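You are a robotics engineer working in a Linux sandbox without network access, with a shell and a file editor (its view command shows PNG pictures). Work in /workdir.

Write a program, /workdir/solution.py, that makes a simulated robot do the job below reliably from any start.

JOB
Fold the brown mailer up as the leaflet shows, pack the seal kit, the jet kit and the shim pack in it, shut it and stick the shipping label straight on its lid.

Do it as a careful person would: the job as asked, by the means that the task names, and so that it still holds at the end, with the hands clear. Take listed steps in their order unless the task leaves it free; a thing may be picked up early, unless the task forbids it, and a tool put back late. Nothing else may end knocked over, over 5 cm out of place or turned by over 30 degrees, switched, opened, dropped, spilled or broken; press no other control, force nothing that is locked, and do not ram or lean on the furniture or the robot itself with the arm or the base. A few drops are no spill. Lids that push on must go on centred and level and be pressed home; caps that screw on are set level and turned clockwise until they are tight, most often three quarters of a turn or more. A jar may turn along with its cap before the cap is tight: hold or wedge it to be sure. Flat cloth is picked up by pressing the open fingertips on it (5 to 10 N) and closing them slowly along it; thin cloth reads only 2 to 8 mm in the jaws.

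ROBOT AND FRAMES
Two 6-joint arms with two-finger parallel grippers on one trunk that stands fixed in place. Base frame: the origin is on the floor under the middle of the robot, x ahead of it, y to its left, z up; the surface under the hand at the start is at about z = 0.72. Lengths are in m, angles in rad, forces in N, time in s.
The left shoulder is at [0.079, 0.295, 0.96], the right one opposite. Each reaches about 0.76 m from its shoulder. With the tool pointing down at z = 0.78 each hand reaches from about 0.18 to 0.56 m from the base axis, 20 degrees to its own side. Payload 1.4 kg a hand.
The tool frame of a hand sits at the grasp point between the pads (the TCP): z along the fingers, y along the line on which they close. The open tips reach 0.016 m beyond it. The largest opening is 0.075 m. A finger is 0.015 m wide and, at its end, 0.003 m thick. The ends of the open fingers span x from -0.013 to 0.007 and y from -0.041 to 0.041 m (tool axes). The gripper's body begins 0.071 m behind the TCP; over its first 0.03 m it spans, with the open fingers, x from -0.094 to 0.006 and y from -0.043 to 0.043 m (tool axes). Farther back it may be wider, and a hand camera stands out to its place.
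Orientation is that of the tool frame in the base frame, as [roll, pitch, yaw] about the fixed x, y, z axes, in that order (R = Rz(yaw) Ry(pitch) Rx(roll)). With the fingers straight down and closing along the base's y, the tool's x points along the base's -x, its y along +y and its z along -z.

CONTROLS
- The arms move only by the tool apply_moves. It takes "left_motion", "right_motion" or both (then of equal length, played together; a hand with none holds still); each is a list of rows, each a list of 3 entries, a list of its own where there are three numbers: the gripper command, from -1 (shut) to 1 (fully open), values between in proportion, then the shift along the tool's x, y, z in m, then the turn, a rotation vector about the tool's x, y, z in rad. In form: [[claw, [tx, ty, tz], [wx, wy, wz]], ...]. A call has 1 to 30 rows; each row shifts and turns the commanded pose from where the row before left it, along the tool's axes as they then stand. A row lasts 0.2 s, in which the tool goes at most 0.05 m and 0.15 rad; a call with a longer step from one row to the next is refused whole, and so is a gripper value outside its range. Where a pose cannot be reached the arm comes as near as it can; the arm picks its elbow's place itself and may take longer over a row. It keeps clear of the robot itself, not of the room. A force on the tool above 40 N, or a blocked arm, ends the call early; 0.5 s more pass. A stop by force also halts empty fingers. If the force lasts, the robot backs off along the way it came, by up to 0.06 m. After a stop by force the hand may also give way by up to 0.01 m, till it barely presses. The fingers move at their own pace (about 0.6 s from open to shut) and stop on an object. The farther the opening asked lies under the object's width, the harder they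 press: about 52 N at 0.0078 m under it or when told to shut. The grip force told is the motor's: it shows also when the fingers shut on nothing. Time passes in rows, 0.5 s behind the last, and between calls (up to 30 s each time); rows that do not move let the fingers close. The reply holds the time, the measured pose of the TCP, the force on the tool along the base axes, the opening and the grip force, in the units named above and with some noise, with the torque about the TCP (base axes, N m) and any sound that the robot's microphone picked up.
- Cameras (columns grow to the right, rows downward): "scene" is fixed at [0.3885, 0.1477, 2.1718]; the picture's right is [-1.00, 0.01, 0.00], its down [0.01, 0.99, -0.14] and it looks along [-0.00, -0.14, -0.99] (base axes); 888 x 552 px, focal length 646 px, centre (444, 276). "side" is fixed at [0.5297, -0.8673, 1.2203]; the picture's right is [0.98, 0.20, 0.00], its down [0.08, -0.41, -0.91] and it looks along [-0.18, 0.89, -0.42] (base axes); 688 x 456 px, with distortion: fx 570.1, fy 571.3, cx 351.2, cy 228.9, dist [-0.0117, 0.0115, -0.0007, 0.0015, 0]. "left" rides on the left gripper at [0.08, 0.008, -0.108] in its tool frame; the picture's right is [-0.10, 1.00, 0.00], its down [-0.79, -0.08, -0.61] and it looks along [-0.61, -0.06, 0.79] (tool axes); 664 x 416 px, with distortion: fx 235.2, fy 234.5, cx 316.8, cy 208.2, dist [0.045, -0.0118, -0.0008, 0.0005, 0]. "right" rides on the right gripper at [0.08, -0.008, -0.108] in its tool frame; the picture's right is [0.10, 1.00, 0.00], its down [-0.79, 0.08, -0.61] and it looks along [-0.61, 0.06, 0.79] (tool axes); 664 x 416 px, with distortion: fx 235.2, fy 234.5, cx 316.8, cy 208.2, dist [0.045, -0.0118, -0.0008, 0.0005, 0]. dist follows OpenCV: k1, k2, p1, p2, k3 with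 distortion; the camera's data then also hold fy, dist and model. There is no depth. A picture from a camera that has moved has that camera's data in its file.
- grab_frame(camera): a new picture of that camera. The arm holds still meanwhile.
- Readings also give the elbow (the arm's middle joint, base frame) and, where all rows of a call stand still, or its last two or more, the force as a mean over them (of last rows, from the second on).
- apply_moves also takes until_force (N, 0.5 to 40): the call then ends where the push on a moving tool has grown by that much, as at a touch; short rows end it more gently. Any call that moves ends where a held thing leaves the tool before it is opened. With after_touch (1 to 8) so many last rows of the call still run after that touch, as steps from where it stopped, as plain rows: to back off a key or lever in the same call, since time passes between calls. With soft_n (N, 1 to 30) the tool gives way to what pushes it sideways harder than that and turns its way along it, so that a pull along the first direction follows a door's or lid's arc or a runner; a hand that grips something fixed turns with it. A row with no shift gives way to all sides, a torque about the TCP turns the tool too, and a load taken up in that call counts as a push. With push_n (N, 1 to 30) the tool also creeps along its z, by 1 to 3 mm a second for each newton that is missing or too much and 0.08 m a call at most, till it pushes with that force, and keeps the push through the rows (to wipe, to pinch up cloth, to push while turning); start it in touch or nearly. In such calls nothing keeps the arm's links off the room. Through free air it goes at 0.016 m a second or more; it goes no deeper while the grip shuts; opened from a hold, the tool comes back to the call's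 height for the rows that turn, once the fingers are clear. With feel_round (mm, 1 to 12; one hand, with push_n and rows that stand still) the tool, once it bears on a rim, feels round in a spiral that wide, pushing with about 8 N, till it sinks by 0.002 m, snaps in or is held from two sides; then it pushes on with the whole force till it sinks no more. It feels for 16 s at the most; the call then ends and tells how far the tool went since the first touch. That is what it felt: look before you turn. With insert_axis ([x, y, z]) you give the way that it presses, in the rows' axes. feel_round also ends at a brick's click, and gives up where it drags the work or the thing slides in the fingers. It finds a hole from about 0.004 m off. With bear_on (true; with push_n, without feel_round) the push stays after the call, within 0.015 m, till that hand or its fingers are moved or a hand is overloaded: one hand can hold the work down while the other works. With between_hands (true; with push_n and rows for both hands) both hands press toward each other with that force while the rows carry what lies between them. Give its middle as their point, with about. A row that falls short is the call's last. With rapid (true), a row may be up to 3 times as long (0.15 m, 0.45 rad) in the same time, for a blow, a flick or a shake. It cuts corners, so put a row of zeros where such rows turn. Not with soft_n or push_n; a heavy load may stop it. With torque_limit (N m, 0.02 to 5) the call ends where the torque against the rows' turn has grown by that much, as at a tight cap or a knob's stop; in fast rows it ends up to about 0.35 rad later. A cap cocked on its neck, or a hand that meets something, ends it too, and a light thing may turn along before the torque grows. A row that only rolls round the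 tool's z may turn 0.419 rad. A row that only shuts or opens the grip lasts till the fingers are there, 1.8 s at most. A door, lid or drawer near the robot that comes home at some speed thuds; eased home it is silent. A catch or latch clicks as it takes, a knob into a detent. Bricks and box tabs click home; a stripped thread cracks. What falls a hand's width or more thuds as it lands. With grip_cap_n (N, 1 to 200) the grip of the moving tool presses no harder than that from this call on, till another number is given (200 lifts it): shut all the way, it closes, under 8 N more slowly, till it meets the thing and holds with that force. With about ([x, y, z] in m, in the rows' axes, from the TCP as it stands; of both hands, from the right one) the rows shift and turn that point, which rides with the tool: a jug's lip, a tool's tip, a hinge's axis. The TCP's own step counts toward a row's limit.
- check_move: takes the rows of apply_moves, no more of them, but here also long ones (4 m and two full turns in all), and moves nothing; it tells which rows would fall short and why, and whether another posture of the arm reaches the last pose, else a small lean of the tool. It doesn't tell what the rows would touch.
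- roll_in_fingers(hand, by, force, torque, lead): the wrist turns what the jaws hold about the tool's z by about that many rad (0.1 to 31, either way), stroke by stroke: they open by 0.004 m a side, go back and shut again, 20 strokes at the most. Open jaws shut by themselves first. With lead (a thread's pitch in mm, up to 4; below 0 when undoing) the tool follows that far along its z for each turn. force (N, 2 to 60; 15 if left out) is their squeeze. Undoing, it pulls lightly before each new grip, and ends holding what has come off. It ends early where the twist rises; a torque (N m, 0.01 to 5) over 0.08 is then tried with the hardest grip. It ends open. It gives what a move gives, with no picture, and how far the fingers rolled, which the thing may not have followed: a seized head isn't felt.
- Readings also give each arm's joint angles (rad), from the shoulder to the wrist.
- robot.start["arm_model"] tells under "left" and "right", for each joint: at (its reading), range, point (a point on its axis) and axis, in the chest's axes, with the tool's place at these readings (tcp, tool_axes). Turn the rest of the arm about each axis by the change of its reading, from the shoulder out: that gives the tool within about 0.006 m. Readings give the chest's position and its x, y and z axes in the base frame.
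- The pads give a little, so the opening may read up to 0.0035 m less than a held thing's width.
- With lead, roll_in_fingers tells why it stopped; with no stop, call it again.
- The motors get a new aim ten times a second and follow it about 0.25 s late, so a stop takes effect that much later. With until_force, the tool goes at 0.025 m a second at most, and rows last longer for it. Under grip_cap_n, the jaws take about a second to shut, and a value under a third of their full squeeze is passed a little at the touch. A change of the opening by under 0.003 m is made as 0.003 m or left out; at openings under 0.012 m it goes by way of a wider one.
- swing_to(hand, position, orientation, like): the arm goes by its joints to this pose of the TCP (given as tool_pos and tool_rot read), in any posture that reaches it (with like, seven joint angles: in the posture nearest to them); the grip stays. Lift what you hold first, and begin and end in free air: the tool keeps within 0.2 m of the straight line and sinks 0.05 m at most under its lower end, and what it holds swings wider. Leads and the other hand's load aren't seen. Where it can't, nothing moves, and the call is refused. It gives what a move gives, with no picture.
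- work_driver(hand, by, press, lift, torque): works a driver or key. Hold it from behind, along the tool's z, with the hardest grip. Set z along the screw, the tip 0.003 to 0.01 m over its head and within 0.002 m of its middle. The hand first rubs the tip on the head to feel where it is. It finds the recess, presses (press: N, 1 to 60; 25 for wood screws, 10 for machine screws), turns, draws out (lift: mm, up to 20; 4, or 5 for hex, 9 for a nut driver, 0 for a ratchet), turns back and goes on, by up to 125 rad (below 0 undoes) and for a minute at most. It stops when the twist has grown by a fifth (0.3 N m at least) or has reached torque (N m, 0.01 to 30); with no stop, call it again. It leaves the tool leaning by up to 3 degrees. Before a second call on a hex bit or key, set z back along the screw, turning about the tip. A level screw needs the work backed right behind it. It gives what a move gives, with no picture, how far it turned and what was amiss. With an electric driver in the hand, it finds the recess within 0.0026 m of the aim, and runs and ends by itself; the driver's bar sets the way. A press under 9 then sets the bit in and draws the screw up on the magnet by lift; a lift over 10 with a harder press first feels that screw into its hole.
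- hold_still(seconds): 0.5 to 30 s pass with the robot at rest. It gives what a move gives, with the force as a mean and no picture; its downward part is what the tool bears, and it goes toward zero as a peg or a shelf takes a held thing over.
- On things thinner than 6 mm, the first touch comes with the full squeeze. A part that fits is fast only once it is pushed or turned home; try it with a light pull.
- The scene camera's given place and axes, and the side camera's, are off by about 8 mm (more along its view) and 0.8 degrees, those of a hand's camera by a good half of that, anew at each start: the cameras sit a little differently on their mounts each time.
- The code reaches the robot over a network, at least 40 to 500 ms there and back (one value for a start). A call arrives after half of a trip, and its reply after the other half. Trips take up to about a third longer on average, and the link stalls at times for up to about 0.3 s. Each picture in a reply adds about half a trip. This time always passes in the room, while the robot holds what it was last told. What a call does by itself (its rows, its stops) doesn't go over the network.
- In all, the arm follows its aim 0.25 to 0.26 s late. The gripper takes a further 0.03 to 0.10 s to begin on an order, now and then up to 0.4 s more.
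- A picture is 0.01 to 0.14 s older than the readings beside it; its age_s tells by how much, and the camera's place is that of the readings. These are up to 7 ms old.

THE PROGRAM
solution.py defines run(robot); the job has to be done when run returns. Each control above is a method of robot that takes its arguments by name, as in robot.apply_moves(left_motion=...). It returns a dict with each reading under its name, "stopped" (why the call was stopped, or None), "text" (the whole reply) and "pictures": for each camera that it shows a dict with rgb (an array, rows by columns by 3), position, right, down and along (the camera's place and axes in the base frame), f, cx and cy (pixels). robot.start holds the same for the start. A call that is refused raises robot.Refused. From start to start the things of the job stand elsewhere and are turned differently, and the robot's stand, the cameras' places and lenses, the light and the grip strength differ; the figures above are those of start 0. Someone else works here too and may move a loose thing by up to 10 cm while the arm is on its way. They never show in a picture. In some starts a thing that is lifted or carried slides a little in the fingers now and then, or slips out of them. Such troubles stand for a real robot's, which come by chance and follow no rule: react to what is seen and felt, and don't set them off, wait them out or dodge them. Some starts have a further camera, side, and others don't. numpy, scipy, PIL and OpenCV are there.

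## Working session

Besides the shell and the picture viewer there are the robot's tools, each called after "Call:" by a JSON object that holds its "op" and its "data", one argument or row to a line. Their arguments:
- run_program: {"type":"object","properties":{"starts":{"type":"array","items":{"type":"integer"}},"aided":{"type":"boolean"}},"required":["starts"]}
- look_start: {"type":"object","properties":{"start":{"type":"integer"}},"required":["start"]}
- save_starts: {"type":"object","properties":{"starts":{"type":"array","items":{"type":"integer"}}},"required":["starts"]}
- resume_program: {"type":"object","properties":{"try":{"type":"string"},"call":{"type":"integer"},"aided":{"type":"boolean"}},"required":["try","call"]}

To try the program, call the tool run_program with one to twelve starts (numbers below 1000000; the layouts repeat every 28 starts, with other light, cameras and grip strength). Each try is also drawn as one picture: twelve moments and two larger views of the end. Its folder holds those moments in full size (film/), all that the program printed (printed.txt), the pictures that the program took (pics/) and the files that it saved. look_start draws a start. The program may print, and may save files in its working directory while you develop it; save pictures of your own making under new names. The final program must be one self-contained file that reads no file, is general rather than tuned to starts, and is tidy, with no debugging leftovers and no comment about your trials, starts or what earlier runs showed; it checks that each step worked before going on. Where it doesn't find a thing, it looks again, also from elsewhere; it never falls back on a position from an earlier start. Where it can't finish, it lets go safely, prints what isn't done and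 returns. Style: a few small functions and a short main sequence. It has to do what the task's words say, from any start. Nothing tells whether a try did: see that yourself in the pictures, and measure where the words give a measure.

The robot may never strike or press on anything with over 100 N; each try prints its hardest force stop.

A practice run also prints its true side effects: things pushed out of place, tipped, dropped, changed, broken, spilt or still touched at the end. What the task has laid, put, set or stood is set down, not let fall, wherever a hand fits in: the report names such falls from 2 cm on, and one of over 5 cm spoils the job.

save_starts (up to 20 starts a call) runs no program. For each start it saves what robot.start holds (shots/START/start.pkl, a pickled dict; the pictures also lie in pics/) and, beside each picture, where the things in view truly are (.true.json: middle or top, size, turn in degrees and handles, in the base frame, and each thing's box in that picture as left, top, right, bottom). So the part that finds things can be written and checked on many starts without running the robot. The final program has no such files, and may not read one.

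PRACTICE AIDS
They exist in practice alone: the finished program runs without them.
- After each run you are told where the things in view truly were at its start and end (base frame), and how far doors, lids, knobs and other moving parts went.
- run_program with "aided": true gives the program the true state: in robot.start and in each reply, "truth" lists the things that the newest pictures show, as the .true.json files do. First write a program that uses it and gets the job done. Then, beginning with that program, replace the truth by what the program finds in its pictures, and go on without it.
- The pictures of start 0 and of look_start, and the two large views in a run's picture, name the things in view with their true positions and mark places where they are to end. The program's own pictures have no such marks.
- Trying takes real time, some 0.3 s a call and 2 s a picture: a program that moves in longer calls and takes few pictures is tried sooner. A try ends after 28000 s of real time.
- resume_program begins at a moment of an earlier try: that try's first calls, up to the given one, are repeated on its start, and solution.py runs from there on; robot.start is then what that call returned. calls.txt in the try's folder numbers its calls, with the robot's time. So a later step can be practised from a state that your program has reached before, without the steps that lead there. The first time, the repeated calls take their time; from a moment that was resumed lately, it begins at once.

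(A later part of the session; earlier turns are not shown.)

```bash
cd /workdir; cat src/a_geo.py src/b_arm.py
```

```text
"""Fold a mailer from its flat blank, pack three kits in it, shut it and label it.

Places on the mailer are given in its own frame: u to the right, v to the back (the lid's side),
z up from the table. A side s is +1 (right) or -1 (left). Angles are in degrees.
"""
from dataclasses import dataclass, replace

import cv2
import numpy as np
from scipy.spatial.transform import Rotation

TABLE = .72
TIP = .016                                  # the fingertips lie this far beyond the TCP
OPEN = .075
STIFFNESS = np.array([80, 80, 80, 10, 10, 10.])   # of the joints, N m / rad
SAG = np.radians([0, .068, .09, .26, .65, 0])     # of the links, which the motors do not read, rad / N m
WEIGHTS = np.array([14.4, 9.6, 4.6, 3.9, 6.9])    # of the links from the upper arm out, N
JOINTS = [0, 1, 3, 4, 5, 6]                 # the readings that belong to real joints
HAND = {1: 'right', -1: 'left'}
U, V, Z = np.eye(3)
DOWN = np.diag([-1., 1, -1])
WORLD = (0, 0, 0)
SQUARE = -90                                # the mailer's yaw when its front faces the robot


class GiveUp(Exception):
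    """A step cannot be done."""


class Upset(Exception):
    """A move was cut short or a grip missed: back off, look and try again."""


# ---------------------------------------------------------------- geometry

def sin(a):
    return np.sin(np.radians(a))


def cos(a):
    return np.cos(np.radians(a))


def wrap(a, period=360):
    return (a + period / 2) % period - period / 2


def turn(vector):
    return cv2.Rodrigues(np.array(vector, float))[0]


def turn_vector(R):
    return Rotation.from_matrix(R).as_rotvec()


def rx(a):
    return turn(U * np.radians(a))


def ry(a):
    return turn(V * np.radians(a))


def rz(a):
    return turn(Z * np.radians(a))


def frame(pose):
    """Origin and axes of a pose (x, y, yaw) on the table."""
    return np.array([pose[0], pose[1], TABLE]), rz(pose[2])


def place(points, pose):
    origin, axes = frame(pose)
    return origin + np.asarray(points) @ axes.T


def rectangle(u0, u1, v0, v1, z=0.):
    return np.array([(u0, v0, z), (u1, v0, z), (u1, v1, z), (u0, v1, z)])


def shoulder(s):
    return np.array([.06, -s * .3])


def across(s, out=0, front=0):
    """The jaws close along u and the hand's back points along v. It leans out to its own side and to the front."""
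    return ry(s * out) @ rx(front) @ rz(90) @ DOWN


def along(s, out=0, front=0, yaw=0):
    """The jaws close along v and the hand's back points to the middle, less yaw."""
    return rx(front) @ ry(s * out) @ rz(90 + s * (90 - yaw)) @ DOWN


def heading(direction, lean, tilt=0):
    """The hand's back and its fingers' lean point in that direction; tilt leans it to the right of that."""
    return rz(direction - 90) @ across(1, tilt, lean)


def level(pitch):
    """The fingers point along x, this far below the level, one above the other."""
    return ry(pitch - 90) @ rz(90) @ DOWN


# ---------------------------------------------------------------- the blank

def make_panels():
    """name: (parent, direction across the crease, place of the crease, outline on the flat blank)"""
    def whole(half):
        return half + [(-u, v) for u, v in half[::-1]]
    panels = {
        'base': (None, U, 0, whole([(.1035, -.0615), (.1035, .0615)])),
        'front wall': ('base', -V, .0615, whole([(.1, -.1325), (.1, -.0615)])),
        'back wall': ('base', V, .0615, whole([(.1, .0615), (.1, .1326)])),
        'lid': ('back wall', V, .1326, whole([(.0915, .1326), (.0915, .2515)])),
        'tuck': ('lid', V, .2515,
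                 whole([(.0873, .2515), (.0873, .298), (.085, .307), (.079, .3135), (.069, .316)]))}
    ear = [(.1, .0645), (.158, .0645), (.158, .116), (.134, .13), (.1, .13)]
    inner = [(.2505, .0195), (.2535, .022), (.2535, .043), (.2505, .0455), (.2505, .056), (.181, .0595)]
    wing = [(.0915, .1345), (.11, .1405), (.125, .15), (.141, .167), (.154, .187), (.154, .223), (.0915, .2435)]
    for s, side in HAND.items():
        for name, parent, crease, outline in [
                ('front ear', 'front wall', .1, [(u, -v) for u, v in ear[::-1]]),
                ('back ear', 'back wall', .1, ear),
                ('outer wall', 'base', .1035, rectangle(.1035, .1743, -.0625, .0625)[:, :2]),
                ('wall top', side + ' outer wall', .1743, rectangle(.1743, .181, -.0595, .0595)[:, :2]),
                ('inner wall', side + ' wall top', .181, [(u, -v) for u, v in inner[::-1]] + inner),
                ('wing', 'lid', .0915, wing)]:
            panels[f'{side} {name}'] = (parent, s * U, crease, [(s * u, v) for u, v in outline][::s])
    return {name: (*p[:3], np.array([(u, v, 0) for u, v in p[3]])) for name, p in panels.items()}


PANELS = make_panels()
HALF = .00135                               # half the card's thickness


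def panel_frames(folds):
    """Turn and shift of each panel, in the mailer's frame, with the creases at these angles."""
    frames = {'base': (np.eye(3), Z * HALF)}
    for name, (parent, out, crease, _) in list(PANELS.items())[1:]:
        R, t = frames[parent]
        T = turn(np.radians(folds.get(name, 0)) * np.array([out[1], -out[0], 0]))
        frames[name] = R @ T, t + R @ (out - T @ out) * crease
    return frames


def on_panel(name, folds, u, v, z=0):
    R, t = panel_frames(folds)[name]
    return t + R @ [u, v, z]


def outlines(folds):
    return [t + PANELS[name][3] @ R.T for name, (R, t) in panel_frames(folds).items()]


def make_rim():
    """Points along the panels' edges: panel number, place, direction."""
    rim = []
    for i, (*_, outline) in enumerate(PANELS.values()):
        for a, b in zip(outline, np.roll(outline, -1, 0)):
            length = np.linalg.norm(b - a)
            rim += [(i, a + (b - a) * d / length, (b - a) / length) for d in np.arange(.004, length - .003, .006)]
    return [np.array(column) for column in zip(*rim)]


RIM_PANEL, RIM_POINT, RIM_WAY = make_rim()


# ---------------------------------------------------------------- arms

@dataclass
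class Way:
    """A waypoint of the fingertips, and the force with which the tool is to push there."""
    tip: np.ndarray
    R: np.ndarray
    gap: float
    force: np.ndarray
    contact: np.ndarray     # where that force acts: from the fingertips, in the tool's axes
    rows: int               # the least number of rows on the way there
    pace: float             # the longest step of a row

    def seen_from(self, pose):
        origin, axes = frame(pose)
        return replace(self, tip=origin + axes @ self.tip, R=axes @ self.R, force=axes @ self.force)

    def shifted(self, shift, **changes):
        return replace(self, tip=self.tip + shift, **changes)


def at(tip, R, gap=OPEN, finger=None, force=(0, 0, 0), rows=1, pace=.035, grip=None, palm=0):
    """A waypoint. With finger (a direction), tip places the finger on that side; grip overrides the gap told."""
    y = 0 if finger is None else np.sign(R[:, 1] @ finger) * gap / 2
    return Way(np.array(tip, float) - R[:, 1] * y, R, gap if grip is None else grip, np.array(force, float),
               np.array([0, y, -palm]), rows, pace)


class Arm:
    """Kinematics of one arm, and what it was last told."""

    def __init__(self, start, name):
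        model, chest = start['arm_model'][name], np.array(start['chest position'])
        self.name = name
        self.zero = np.array(model['at'])[JOINTS]
        self.range = np.array(model['range'])[JOINTS] + [.03, -.03]
        self.points = np.array(model['point'])[JOINTS] + chest
        self.axes = np.array(model['axis'])[JOINTS]
        self.axes /= np.linalg.norm(self.axes, axis=1)[:, None]
        self.tcp = np.array(model['tcp']) + chest
        self.tool = Rotation.from_matrix(np.array(model['tool_axes']).T).as_matrix()
        self.offset = np.zeros(6)           # true joint angles less their readings, without the sag
        self.shift = np.zeros(3)            # true place of the shoulder less the model's
        self.gap = OPEN
        self.reset(start)

    def reset(self, reply):
        self.q = self.told = self.read(reply)
        self.force, self.contact = np.zeros(3), np.zeros(3)

    def read(self, reply):
        return np.array(reply[self.name + '_joint angles'])[JOINTS]

    def chain(self, q):
        """The TCP, the tool's axes, and a point and the axis of each joint."""
        R, t, points, axes = np.eye(3), np.zeros(3), [], []
        for point, axis, angle in zip(self.points, self.axes, q - self.zero):
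            points.append(R @ point + t)
            axes.append(R @ axis)
            T = turn(axis * angle)
            t, R = t + R @ (point - T @ point), R @ T
        return R @ self.tcp + t, R @ self.tool, np.array(points), np.array(axes)

    def sag(self, q):
        p, R, points, axes = self.chain(q)
        middles = np.vstack([(points[1:4] + points[2:5]) / 2, points[5], p + R @ [-.03, 0, -.09]])
        levers = np.einsum('jki,ji->jk', middles - points[:, None], np.cross(-Z, axes))
        return SAG * (np.triu(levers, -1) @ WEIGHTS)

    def tip(self, q):
        """Where the point between the fingertips truly is at these readings, and the tool's axes."""
        p, R = self.chain(q + self.offset + self.sag(q))[:2]
        return p + self.shift + R[:, 2] * TIP, R

    def solve(self, tip, R, q):
        """The readings near q that put the fingertips at this pose; None if it is out of reach."""
        for i in range(40):
            if i % 4 == 0:
                bend = self.offset + self.sag(q)
            p, R0, points, axes = self.chain(q + bend)
            error = np.r_[tip - R[:, 2] * TIP - self.shift - p, .3 * turn_vector(R @ R0.T)]
            if np.linalg.norm(error) < 1e-4:
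                break
            J = np.vstack([np.cross(axes, p - points).T, .3 * axes.T])
            step = J.T @ np.linalg.solve(J @ J.T + 1e-4 * np.eye(6), error)
            q = np.clip(q + step * min(1, .4 / np.abs(step).max()), *self.range.T)
        return q if np.linalg.norm(error) < .004 else None

    def loaded(self, q, force, contact):
        """The command that makes the soft joints, standing at q, push with this force at that point of the tool."""
        p, R, points, axes = self.chain(q + self.offset)
        return q + np.cross(axes, p + R @ (contact + TIP * Z) - points) @ force / STIFFNESS

    def plan(self, ways):
        """Rows of (posture, command, gap, force, contact) that lead through these waypoints."""
        q, told, force, contact, plan = self.q, self.told, self.force, self.contact, []
        tip, R = self.tip(q)
        for way in ways:
            twist = turn_vector(R.T @ way.R)
            n = int(np.ceil(max(way.rows, np.linalg.norm(way.tip - tip) / way.pace, np.linalg.norm(twist) / .13,
                                np.linalg.norm((way.force - force) * [1, 1, .4]) / 4)))
            for share in np.arange(1, n + 1) / n:
                q = self.solve(tip + (way.tip - tip) * share, R @ turn(twist * share), q)
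                if q is None:
                    raise Upset(f'the {self.name} hand cannot reach')
                load = force + (way.force - force) * share, contact + (way.contact - contact) * share
                command = self.loaded(q, *load)
                shift, spin = self.step(told, command)
                m = int(max(np.linalg.norm(shift) / .046, np.linalg.norm(spin) / .14)) + 1
                plan += [(q, told + (command - told) * j / m, way.gap, *load) for j in range(1, m + 1)]
                told = command
            tip, R, force, contact = way.tip, way.R, way.force, way.contact
        return plan

    def step(self, q0, q1):
        (p0, R0), (p1, R1) = self.chain(q0)[:2], self.chain(q1)[:2]
        return R0.T @ (p1 - p0), turn_vector(R0.T @ R1)

    def rows(self, plan):
        """The plan as rows for apply_moves; from here on the arm counts as told so."""
        rows = []
        for row in plan:
            shift, spin = self.step(self.told, row[1])
            self.q, self.told, self.gap, self.force, self.contact = row
            rows.append([float(2 * self.gap / OPEN - 1), shift.tolist(), spin.tolist()])
        return rows
```

```bash
cd /workdir; cat src/c_see.py src/d_find.py
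```

```text
# ---------------------------------------------------------------- seeing

class View:
    """A picture, freed of distortion, with its camera. A hand's camera is placed by its arm's readings."""

    def __init__(self, picture, name, arm=None, q=None):
        self.name, self.arm = name, arm
        self.lens = np.array([[picture['f'], 0, picture['cx'] - .5],
                              [0, picture.get('fy', picture['f']), picture['cy'] - .5], [0, 0, 1]])
        rgb = np.ascontiguousarray(picture['rgb'])
        if 'dist' in picture:
            rgb = cv2.undistort(rgb, self.lens, np.array(picture['dist']))
        self.rgb = cv2.GaussianBlur(rgb.astype(np.float32), (0, 0), .6)
        self.tint = np.log((self.rgb[..., 0] + 10) / (self.rgb[..., 1] + 10))
        self.card = np.clip((self.tint - .04) / .05, 0, 1) - np.clip((-.08 - self.tint) / .08, 0, 1)
        self.p = np.array(picture['position'])
        self.R = np.array([picture[k] for k in ('right', 'down', 'along')]).T
        if arm:
            p, R = arm.chain(q)[:2]
            self.p, self.R, self.q = R.T @ (self.p - p) - TIP * Z, R.T @ self.R, q + arm.sag(q)

    def aim(self, state):
        """Set the camera's true pose from the corrections in state."""
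        fix = corrections(state, self.name)
        T = turn(np.radians(fix[3:6]))
        if self.arm:
            p, R = self.arm.chain(self.q + np.radians(fix[6:12]))[:2]
            self.eye, self.axes = fix[:3] + p + R @ (TIP * Z + T @ (self.p + fix[12:])), R @ T @ self.R
        else:
            self.eye, self.axes = fix[:3] + self.p, T @ self.R
        return self

    def rays(self, pixels):
        return np.c_[pixels, np.ones(len(pixels))] @ np.linalg.inv(self.lens).T @ self.axes.T

    def project(self, points):
        d = (points - self.eye) @ self.axes
        return np.clip(d[..., :2] / np.maximum(d[..., 2:], .005), -9, 9) * self.lens[[0, 1], [0, 1]] + self.lens[:2, 2]

    def mask(self, polygons):
        return fill(self.tint.shape, [self.project(polygon) for polygon in polygons])


def corrections(state, name):
    """Of a camera: shift (3) and turn (3); of a hand's also its arm's joint offsets (6) and its mount's shift (3)."""
    return np.array([state.get((name, i), 0) for i in range(15)])


def fill(shape, polygons):
    mask = np.zeros(shape, np.float32)
    for polygon in polygons:
        cv2.fillPoly(mask, [np.round(polygon * 16).astype(np.int32)], 1, cv2.LINE_8, 4)
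    return mask


def sample(image, pixels):
    return cv2.remap(image, pixels.astype(np.float32), None, cv2.INTER_LINEAR)


def search(view, image, polygons, pose, span, yaws, cell=.004, height=0., border=0):
    """The pose within span of this one at which the polygons cover the most of image, and their mean cover.

    With a border (in cells), what lies in that band around them counts against the pose.
    """
    def flat(points):
        return (view.eye + (points - view.eye) * (view.eye[2] - TABLE - height) / (view.eye[2] - points[:, 2:]))[:, :2]
    shapes = [[(flat(place(p, (*pose[:2], yaw))) - pose[:2]) / cell for p in polygons] for yaw in yaws]
    r, n = int(max(np.abs(p).max() for shape in shapes for p in shape)) + border + 2, int(span / cell)
    steps = np.arange(-r - n, r + n + 1) * cell
    grid = np.stack(np.broadcast_arrays(pose[0] + steps, pose[1] + steps[:, None], TABLE + height), -1)
    top, best = sample(image, view.project(grid)), (-np.inf,)
    for yaw, shape in zip(yaws, shapes):
        mask = fill((2 * r + 1,) * 2, [p + r for p in shape])
        disc = cv2.getStructuringElement(cv2.MORPH_ELLIPSE, (2 * border + 1,) * 2)
        _, score, _, (i, j) = cv2.minMaxLoc(cv2.matchTemplate(top, 2 * mask - cv2.dilate(mask, disc), cv2.TM_CCORR))
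        best = max(best, (score, score / mask.sum(), pose[0] + (i - n) * cell, pose[1] + (j - n) * cell, yaw))
    return np.array(best[2:]), best[1]


def mount_shift(views):
    """How far a hand's camera sits from its nominal place, told by where its pictures show the open fingertips."""
    view, apexes, pixels = views[0], np.array([(.0053, -.0397, 0), (.0053, .0397, 0)]), []
    view.eye, view.axes = view.p, view.R
    for column, row in np.round(view.project(apexes)).astype(int):
        light = np.max([v.rgb[row - 24:row + 28, column - 24:column + 25, 1] for v in views], 0)
        low, high = np.percentile(light, [3, 60])
        dark = np.clip(1.5 - 2 * (light - low) / (high - low), 0, 1)
        width = dark.sum(1)
        above = np.flatnonzero(width[:-5] < 2)
        if not len(above) or width[above[-1] + 1] < 2:
            return np.zeros(3)
        i = above[-1]
        pixels.append((column - 24 + np.average(np.arange(49), weights=dark[i + 1:i + 5].sum(0)),
                       row - 24 + i + (2 - width[i]) / (width[i + 1] - width[i])))
    across = np.vstack([np.cross(ray, np.eye(3)) for ray in view.rays(np.array(pixels))])
    return np.linalg.lstsq(across, (across * np.repeat(apexes - view.p, 3, 0)).sum(1), rcond=None)[0]


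def pose_of(state):
    return np.array([state['x'], state['y'], state['yaw']])


def rim_points(state, shift=0):
    R, t = map(np.array, zip(*panel_frames(state).values()))
    return place(np.einsum('nij,nj->ni', R[RIM_PANEL], RIM_POINT + shift) + t[RIM_PANEL], pose_of(state))


def silhouette(view, state):
    return view.mask([place(outline, pose_of(state)) for outline in outlines(state)])


def edges(view, state, reach):
    """Where the picture shows the mailer's silhouette against the green table, within reach pixels of the model.

    Gives the numbers of the rim points found, their normals in the picture and their places along them.
    """
    a = view.aim(state).project(rim_points(state))
    way, out, up = (view.project(rim_points(state, shift)) - a
                    for shift in (RIM_WAY * .001, np.cross(RIM_WAY, Z) * .001, Z * HALF))
    normal = way[:, ::-1] * [1, -1] / (np.linalg.norm(way, axis=1)[:, None] + 1e-9)
    normal *= np.sign((normal * out).sum(1))[:, None]
    edge = a + normal * np.abs((normal * up).sum(1))[:, None]
    free = sample(silhouette(view, state), (edge + normal * 2.5)[:, None])[:, 0] < .1
    steps = np.arange(-reach - 4, reach + 4.1, .5)
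    tint = sample(view.tint, edge[:, None] + normal[:, None] * steps[:, None])
    windows = np.lib.stride_tricks.sliding_window_view(tint, 17, 1)
    inside, outside = windows[..., :5].mean(-1), windows[..., -5:].mean(-1)
    drop = windows[..., 6:8].mean(-1) - windows[..., 9:11].mean(-1)
    drop = np.where((inside > .06) & (outside < -.12), drop / (1 + .5 * np.abs(steps[8:-8]) / reach), 0)
    i = np.flatnonzero(free & (drop.max(1) > .05))
    j = drop[i].argmax(1)
    share = np.clip((windows[i, j, 4:13] - outside[i, j, None]) / (inside - outside)[i, j, None], 0, 1)
    return i, normal[i], (a[i] * normal[i]).sum(1) + steps[j + 4] + (share.sum(1) - .5) / 2


def fit(views, state, spread, reaches):
    """Adjust the entries of state named in spread (their likely errors) till the model's edges lie on the pictures'.

    Gives the new state and how many edge points agree with it in each view.
    """
    keys, sigma, first, x = list(spread), np.array(list(spread.values())), dict(state), np.zeros(len(spread))

    def moved(x):
        return {**first, **{key: first.get(key, 0) + change for key, change in zip(keys, x * sigma)}}

    def misses(x):
        state = moved(x)
        points = rim_points(state)
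        return [(view.aim(state).project(points[i]) * normal).sum(1) - seen for view, (i, normal, seen) in zip(views, found)]

    for reach in reaches:
        found = [edges(view, moved(x), reach) for view in views]
        miss = np.concatenate(misses(x))
        J = np.array([np.concatenate(misses(x + step * .01)) - miss for step in np.eye(len(x))]).T / .01
        change = np.zeros(len(x))
        for width in np.array([.6, .4, .25, .2, .2]) * reach:
            weighted = J.T / (1 + ((miss + J @ change) / width) ** 2) / 6
            change = -np.linalg.solve(weighted @ J + np.eye(len(x)), weighted @ miss + x)
        x = x + change
    return moved(x), [int((np.abs(miss) < 1.5).sum()) for miss in misses(x)]


# ---------------------------------------------------------------- the other things

def block(length, width, z0, z1, v=0.):
    """The top and the sides of a block whose length lies along its own x."""
    low, top = (rectangle(-length / 2, length / 2, v - width / 2, v + width / 2, z) for z in (z0, z1))
    return [top] + [np.array([low[i - 1], low[i], top[i], top[i - 1]]) for i in range(4)]


KITS = {'seal kit': (.09, .052), 'jet kit': (.085, .05), 'shim pack': (.075, .045)}     # length, width
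KIT_HEIGHT, PLANK, RAIL = .016, .012, .059
BOARD = block(.24, .13, 0, PLANK) + block(.24, .012, 0, .028, RAIL)
FEEDER = rectangle(-.022, .097, -.06, .06)  # seen from the label, whose x points into the feeder
FEEDER_TOP = .075


def colour(view, thing):
    """How much each pixel looks like that thing, from 0 to 1."""
    green_blue = np.log((view.rgb[..., 1] + 10) / (view.rgb[..., 2] + 10))
    light = view.rgb.min(-1) / np.median(view.rgb[..., 1][view.tint < -.12])
    return np.clip({'jet kit': (view.tint - .45) * 5, 'seal kit': (-.4 - view.tint) * 7,
                    'shim pack': np.minimum(green_blue - view.tint - .45, view.tint + .2) * 5,
                    'label': np.minimum((light - 1.15) * 4, (.32 - np.abs(green_blue)) * 10)}[thing], 0, 1)


def locate(view, image, polygons, near, span, yaws, height, border=2):
    """A coarse and then a fine search. Gives the pose and its mean cover."""
    pose, _ = search(view, image, polygons, near, span, yaws, .004, height, border)
    return search(view, image, polygons, pose, .008, pose[2] + np.arange(-6, 6.1), .001, height, 2 * border)


def find_kit(view, kit, near, span, floor=PLANK):
    shape = block(*KITS[kit], floor, floor + KIT_HEIGHT)
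    pose, cover = locate(view, colour(view, kit), shape, near, span, np.arange(-90, 90, 6), floor + KIT_HEIGHT)
    return pose if cover > .3 else None


def find_board(view, near, span):
    wood = np.where(colour(view, 'seal kit') > .5, 1, view.card)
    pose, cover = locate(view, wood, BOARD, near, span, near[2] + np.arange(-40, 41, 4), PLANK)
    return pose if cover > .55 else None


def board_under_kits(view):
    """The kits lie in a row on the board; seen from the jet kit towards the seal kit, the rail is on the left."""
    kits = [find_kit(view, kit, (.5, .3, 0), .3) for kit in KITS]
    if any(kit is None for kit in kits):
        return None
    row = kits[0] - kits[1]
    return find_board(view, np.array([*np.median(kits, 0)[:2], np.degrees(np.arctan2(row[1], row[0]))]), .08)


def find_label(view, near, span, height=FEEDER_TOP):
    shape = [rectangle(-.045, .045, -.03, .03, height)]
    pose, cover = locate(view, colour(view, 'label'), shape, near, span, np.arange(-90, 90, 6), height, 4)
    return pose if cover > .5 else None


def table_outline(views):
    """The convex outline of the green top."""
    grid = np.stack(np.broadcast_arrays(np.arange(.05, .8, .005), np.arange(-.9, .9, .005)[:, None], TABLE), -1)
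    green = np.max([sample(view.tint, view.project(grid)) < -.14 for view in views], 0).astype(np.uint8)
    _, parts, stats, _ = cv2.connectedComponentsWithStats(cv2.morphologyEx(green, cv2.MORPH_OPEN, np.ones((5, 5))))
    return cv2.convexHull(grid[(parts > 0) & (stats[parts, cv2.CC_STAT_AREA] > 600)][:, :2].astype(np.float32))


def rim_of(outline, pose):
    return place(np.linspace(outline, np.roll(outline, 1, 0), 7).reshape(-1, 3), pose).T[:2]


def feeder_side(label):
    """The y up to which the feeder is in the way of the folding."""
    x, y = rim_of(FEEDER, label)
    return (y - np.maximum(x - .5, 0)).max()


def parking(board, line, table):
    """The nearest pose at which the board is on the table, clear of the folding, and has its kits within reach."""
    def fault(pose):
        x, y = rim_of(BOARD[0], pose)
        kits = place([(u, -.01, 0) for u in (-.08, 0, .08)], pose)[:, :2] - shoulder(-1)
        radius = np.linalg.norm(kits, axis=1)
        reach = .475 + .1 * np.abs(kits @ [-sin(pose[2]), cos(pose[2])]) / radius
        inset = min(cv2.pointPolygonTest(table, corner[:2], True) for corner in place(BOARD[0], pose))
        return np.maximum([np.minimum(line + .3 - y, .5 - x).max(), (line + .2 - y).max(), (radius - reach).max(),
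                           .2 + .1 * abs(sin(pose[2])) - kits[:, 0].min(), -.02 - inset,
                           (x.max() - .61) * (pose != board).any()], 0).sum()
    moves = np.mgrid[-.22:.07:.02, -.04:.25:.02, -60:61:15].reshape(3, -1).T.round(3)
    return board + min(moves, key=lambda move: 20 * fault(board + move) + np.linalg.norm(move * [1, 1, .002]))
```

```bash
cd /workdir; cat src/e_bot.py src/f_prepare.py
```

```text
# ---------------------------------------------------------------- the robot

POSE_SPREAD = {'x': .02, 'y': .02, 'yaw': 4}


def spread_of(name, sigmas):
    return {(name, i): sigma for i, sigma in enumerate(sigmas)}


def angles(name, low, high):
    return [{name: angle} for angle in range(low, high + 1, 5)]


class Bot:
    """The robot, and what it knows: state holds the mailer's pose, its creases' angles and the cameras' corrections."""

    def __init__(self, robot):
        self.robot, self.reply = robot, robot.start
        self.arms = {s: Arm(robot.start, name) for s, name in HAND.items()}
        self.state = {'x': .33, 'y': 0, 'yaw': SQUARE, **dict.fromkeys(PANELS, 0)}
        self.things = {}                    # the poses of the board, the kits and the label
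        self.table = self.line = self.board_home = None

    @property
    def pose(self):
        return pose_of(self.state)

    def go(self, ways, poses=(), **options):
        """Move the hands through their waypoints together. These are in the mailer's frame, or in the hand's of poses."""
        plans = {s: self.arms[s].plan([way.seen_from(dict(poses).get(s, self.pose)) for way in ways[s]]) for s in ways}
        n = max(map(len, plans.values()))
        plans = {s: plan + plan[-1:] * (n - len(plan)) for s, plan in plans.items()}
        for i in range(0, n, 30):
            rows = {HAND[s] + '_motion': self.arms[s].rows(plan[i:i + 30]) for s, plan in plans.items()}
            self.reply = self.robot.apply_moves(**rows, **options)
            if self.reply['stopped'] or 'short' in self.reply['text']:
                for arm in self.arms.values():
                    arm.reset(self.reply)
                raise Upset(self.reply['stopped'] or 'a move fell short')

    def move(self, s, ways, pose=None, cap=None):
        """Move one hand; cap limits its squeeze from here on."""
        self.go({s: ways}, {} if pose is None else {s: pose}, **({'grip_cap_n': cap} if cap else {}))

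    def can(self, s, ways, pose):
        """Whether the hand could go through these waypoints."""
        arm = self.arms[s]
        try:
            plan = arm.plan([way.seen_from(pose) for way in ways])
        except Upset:
            return False
        commands = [arm.told] + [row[1] for row in plan[::-(len(plan) // 30 + 1)][::-1]]
        rows = [[2 * arm.gap / OPEN - 1] + [part.tolist() for part in arm.step(*pair)] for pair in zip(commands, commands[1:])]
        return 'short' not in self.robot.check_move(**{HAND[s] + '_motion': rows})['text']

    def width(self, s):
        return self.reply[HAND[s] + '_grip_width']

    def here(self, s, shift=(0, 0, 0), pose=None, **options):
        """A waypoint where the hand was last sent, without its push."""
        arm, (origin, axes) = self.arms[s], frame(self.pose if pose is None else pose)
        tip, R = arm.tip(arm.q)
        return at(axes.T @ (tip - origin) + shift, axes.T @ R, **{'gap': arm.gap, **options})

    def rise(self, s, z=.14, pose=None):
        """Waypoints that ease the hand's push and lift it to at least this height."""
        here = self.here(s, pose=pose, rows=2)
        return [here] * bool(self.arms[s].force.any()) + [here.shifted(Z * max(z - here.tip[2], 0), rows=1)]

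    def back_off(self):
        """Let go of everything and lift both hands."""
        for s in HAND:
            gap = min(max(self.width(s) + .012, .025), OPEN)
            try:
                self.move(s, [self.here(s, rows=3), self.here(s, gap=gap, rows=3), self.here(s, .03 * Z, gap=gap, pace=.015)], cap=200)
                self.move(s, self.rise(s, .17))
            except Upset:
                pass

    def view(self, s=None):
        """A new picture from that hand's camera, or from the scene camera."""
        name, arm = HAND.get(s, 'scene'), self.arms.get(s)
        picture = self.robot.grab_frame(camera=name)['pictures'][name]
        return View(picture, name, arm, arm and arm.read(self.reply)).aim(self.state)

    def look(self, *choices, sides=(1, -1)):
        """Stand back and measure the mailer's pose, and the creases in choices (each a list of ways they may stand)."""
        for u, v, z, span in (.22, 0, .17, .12), (.26, -.04, .24, .25):
            spots = {s: at((s * u, v, z), along(s, 35), .05) for s in sides}
            self.go({s: self.rise(s, .15) + [spot, replace(spot, rows=2)] for s, spot in spots.items()})
            state = track([self.view()] + [self.view(s) for s in sides], self.state, choices, span)
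            if state:
                self.state = state
                return
        raise GiveUp('the mailer is not to be seen')

    def until(self, done, act, choices, what, tries=3):
        """Act and look, till the look shows that it is done."""
        for _ in range(tries):
            if done():
                return
            try:
                act()
            except Upset:
                self.back_off()
            self.look(*choices)
        if not done():
            raise GiveUp(what)


def track(views, state, choices, span):
    """The state that fits these pictures, the first of them the scene camera's; None if the mailer isn't in them."""
    pose = pose_of(state)
    pose, cover = search(views[0], views[0].card, outlines(state), pose, span, pose[2] + np.arange(-30, 31, 3), border=3)
    loose = {key: sigma for view in views for key, sigma in spread_of(view.name, [.0007] * 3 + [.15] * 3).items()}
    new, _ = fit(views, {**state, **dict(zip(POSE_SPREAD, pose))}, POSE_SPREAD, (12, 8, 5))
    for choice in choices:
        new = max(({**new, **folds} for folds in choice), key=lambda guess: likeness(views, guess, state))
    creases = {name: 8 for choice in choices for name in choice[0]}
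    new, agreeing = fit(views, new, {**POSE_SPREAD, **loose, **creases}, (8, 5, 3, 3))
    return {key: state[key] if key in loose else new[key] for key in state} if cover > .25 and sum(agreeing) > 40 else None


def likeness(views, state, expected):
    """How much card, less how much table, the model's silhouettes cover; a near tie goes to what was expected."""
    return sum((view.card * silhouette(view, state)).sum() for view in views) - .3 * sum(abs(state[k] - expected[k]) for k in PANELS)


# ---------------------------------------------------------------- making ready

def calibrate(bot):
    """Find the blank, and from pictures of it learn where the cameras and the fingertips truly are."""
    views = []
    for u, v, z, R in [(.25, 0, .17, lambda s: along(s, 20)), (.15, 0, .11, lambda s: across(s, 0, 35)),
                       (.18, .12, .12, lambda s: across(s, 0, 20)), (.14, .12, .2, lambda s: along(s, 35, 0, 45)),
                       (.14, .05, .22, lambda s: along(s, 40, 30))]:
        centre = (np.clip(bot.state['x'], .33, .38), np.clip(bot.state['y'], -.08, .02), SQUARE)
        bot.go({s: [at((s * u, v, z), R(s)), at((s * u, v, z), R(s), rows=2)] for s in HAND}, dict.fromkeys(HAND, centre))
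        if not views:
            views.append(bot.view())
            pose, _ = search(views[0], views[0].card, outlines({}), (.4, -.05, 0), .3, np.arange(-180, 180, 3), .005, border=3)
            bot.state.update(zip(POSE_SPREAD, pose))
        views += [bot.view(s) for s in HAND]
    state, spread = bot.state, {**POSE_SPREAD, **spread_of('scene', [.01] * 3 + [.8] * 3)}
    for name in HAND.values():
        mount = mount_shift([view for view in views if view.name == name])
        state.update(spread_of(name, [0] * 7 + [-1, .9, 0, 0, 0, *mount]))
        spread.update(spread_of(name, [.004, .004, .002, .4, .4, .4, .6, .4, .5, 2, 2, 4]))
    bot.state, agreeing = fit(views, state, spread, (30, 30, 20, 12, 8, 5, 3, 3))
    for arm in bot.arms.values():
        fix = corrections(bot.state, arm.name)
        arm.shift, arm.offset = fix[:3], np.radians(fix[6:12])
    bot.table = table_outline([view.aim(bot.state) for view in views[:1]])
    return min(agreeing) > 25


def survey(bot, *names):
    """Find these things from above, with the arms out of the way; what is hidden is sought with the arms elsewhere."""
    missing = list(names)
    for x, u in (.26, .11), (.22, .48), (.33, .25):
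        spots = {s: at((s * u, 0, .25), across(s, 10, 10), .05) for s in HAND}
        centre = (x, 0, SQUARE)
        bot.go({s: bot.rise(s, .17, centre) + [spot, spot] for s, spot in spots.items()}, dict.fromkeys(HAND, centre))
        view = bot.view()
        for name in list(missing):
            if name == 'label':
                pose = find_label(view, (.5, -.38, 0), .25)
            elif name == 'board':
                pose = board_under_kits(view) if bot.board_home is None else find_board(view, bot.things[name], .2)
            else:
                pose = find_kit(view, name, (.45, .2, 0), .4)
            if pose is not None:
                bot.things[name] = pose
                missing.remove(name)
        if not missing:
            return view
    raise GiveUp(f'the {missing[0]} is not to be seen')


def size_up(bot):
    if not (calibrate(bot) or calibrate(bot)):
        raise GiveUp('the blank is not to be seen')
    bot.table = cv2.convexHull(np.vstack([bot.table, table_outline([survey(bot, 'label', 'board')])]))
    bot.line = np.clip(feeder_side(bot.things['label']) + .31, -.04, .09)


def near(pose, target, distance, angle):
    return np.linalg.norm(pose[:2] - target[:2]) < distance and abs(wrap(pose[2] - target[2])) < angle


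def path(pose, target, n=6):
    return np.linspace(pose, [*target[:2], pose[2] + wrap(target[2] - pose[2])], n)


def rail_grip(pose, end, sign, z=.017, gap=0, **options):
    """The left hand at the board's rail, towards that end of it, leaning as far as its reach asks."""
    tip = place((end * .04, RAIL, z), pose) - TABLE * Z
    ray, direction = tip[:2] - shoulder(-1), pose[2] + 90 - sign * 90
    lean = np.interp(np.linalg.norm(ray), [.4, .56], [6, 35])
    ahead = ray @ [cos(direction), sin(direction)] / np.linalg.norm(ray)
    return at(tip, heading(direction, lean * np.clip(3 * ahead, -.5, 1)), gap, **options)


def slide_board(bot, target):
    """Take the board by its rail and slide it there."""
    def ways(end, sign):
        poses = path(bot.things['board'], target)
        over, down = (rail_grip(poses[0], end, sign, z, .036, pace=pace) for z, pace in ((.11, .035), (.017, .015)))
        return [[over, replace(over, rows=2)], [down, replace(down, rows=3), replace(down, gap=0, rows=5)],
                [rail_grip(pose, end, sign, pace=.015) for pose in [*poses, poses[-1], poses[-1]]],
                [rail_grip(poses[-1], end, sign, z, .036, rows=3) for z in (.017, .12)]]

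    def radius(end):
        return np.linalg.norm(rail_grip(bot.things['board'], end, 1).tip[:2] - shoulder(-1))

    outward = 1 if cos(path(bot.things['board'], target, 3)[1, 2] + 10) > 0 else -1
    options = [(end, sign) for sign in (outward, -outward) for end in sorted((1, -1), key=radius)]
    bot.move(-1, bot.rise(-1))
    option = next((option for option in options if bot.can(-1, sum(ways(*option), []), WORLD)), None)
    if option is None:
        raise GiveUp('the board is out of reach')
    bot.move(-1, ways(*option)[0], WORLD)
    seen = find_board(bot.view(-1), bot.things['board'], .03)
    if seen is None or not near(seen, bot.things['board'], .015, 6):
        raise Upset('the board is not where it was')
    bot.things['board'] = seen
    _, grip, slide, leave = ways(*option)
    bot.move(-1, grip, WORLD, cap=30)
    if not .006 < bot.width(-1) < .018:
        raise Upset('missed the rail')
    if bot.board_home is None:
        bot.board_home = seen
    bot.things['board'] = target
    bot.move(-1, slide, WORLD)
    bot.move(-1, leave, WORLD, cap=200)


def bring_board(bot, target, distance, angle):
    for tries_left in range(4, -1, -1):
        if near(bot.things['board'], target, distance, angle):
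            return
        if not tries_left:
            raise GiveUp('the board does not move')
        try:
            slide_board(bot, target)
        except Upset:
            bot.back_off()
        survey(bot, 'board')


def park_board(bot):
    bring_board(bot, parking(bot.things['board'], bot.line, bot.table), .018, 8)
    bot.look()


def put_board_back(bot):
    if bot.board_home is not None:
        survey(bot, 'board')
        bring_board(bot, bot.board_home, .02, 10)


def drag(bot, target):
    """Press two closed grippers on the blank and slide it there."""
    def stance(s, pose, z=.003, **options):
        tip = place((*points[s], z), pose) - TABLE * Z
        out, front = np.interp(s * tip[1], [-.05, .15], [10, 25]), np.interp(tip[0], [.3, .52], [0, 28])
        return at(tip, rz(SQUARE) @ across(s, out, front), 0, **options)

    poses = path(bot.pose, target, 4)
    if bot.state['back wall'] > 5:
        points = {s: (s * .145, 0) for s in HAND}
    else:
        points = {s: (rz(-poses[0, 2]) @ (max(.04, .31 - poses[0, 0]), -s * .11, 0))[:2] for s in HAND}
    ways = {s: bot.rise(s, .12, WORLD) + [stance(s, poses[0], .1), stance(s, poses[0], .015), stance(s, poses[0], pace=.01),
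                                          stance(s, poses[0], force=-5 * Z)] for s in HAND}
    bot.go(ways, dict.fromkeys(HAND, WORLD))
    for s in HAND:
        way = stance(s, poses[-1]).tip - stance(s, poses[0]).tip
        force = -5 * Z + 2.5 * way / (np.linalg.norm(way) + .002)
        ways[s] = [stance(s, pose, force=force, rows=3, pace=.015) for pose in [*poses[1:], poses[-1]]]
    bot.state.update(zip(POSE_SPREAD, poses[-1]))
    bot.go(ways, dict.fromkeys(HAND, WORLD))


def bring_blank(bot, x, slack=.012):
    target = np.array([x, bot.line, SQUARE])
    bot.until(lambda: near(bot.pose, target, slack, 250 * slack), lambda: drag(bot, target), [], 'the blank does not move', 5)


def table_front(bot):
    return bot.table[:, 0, 0].min()
```

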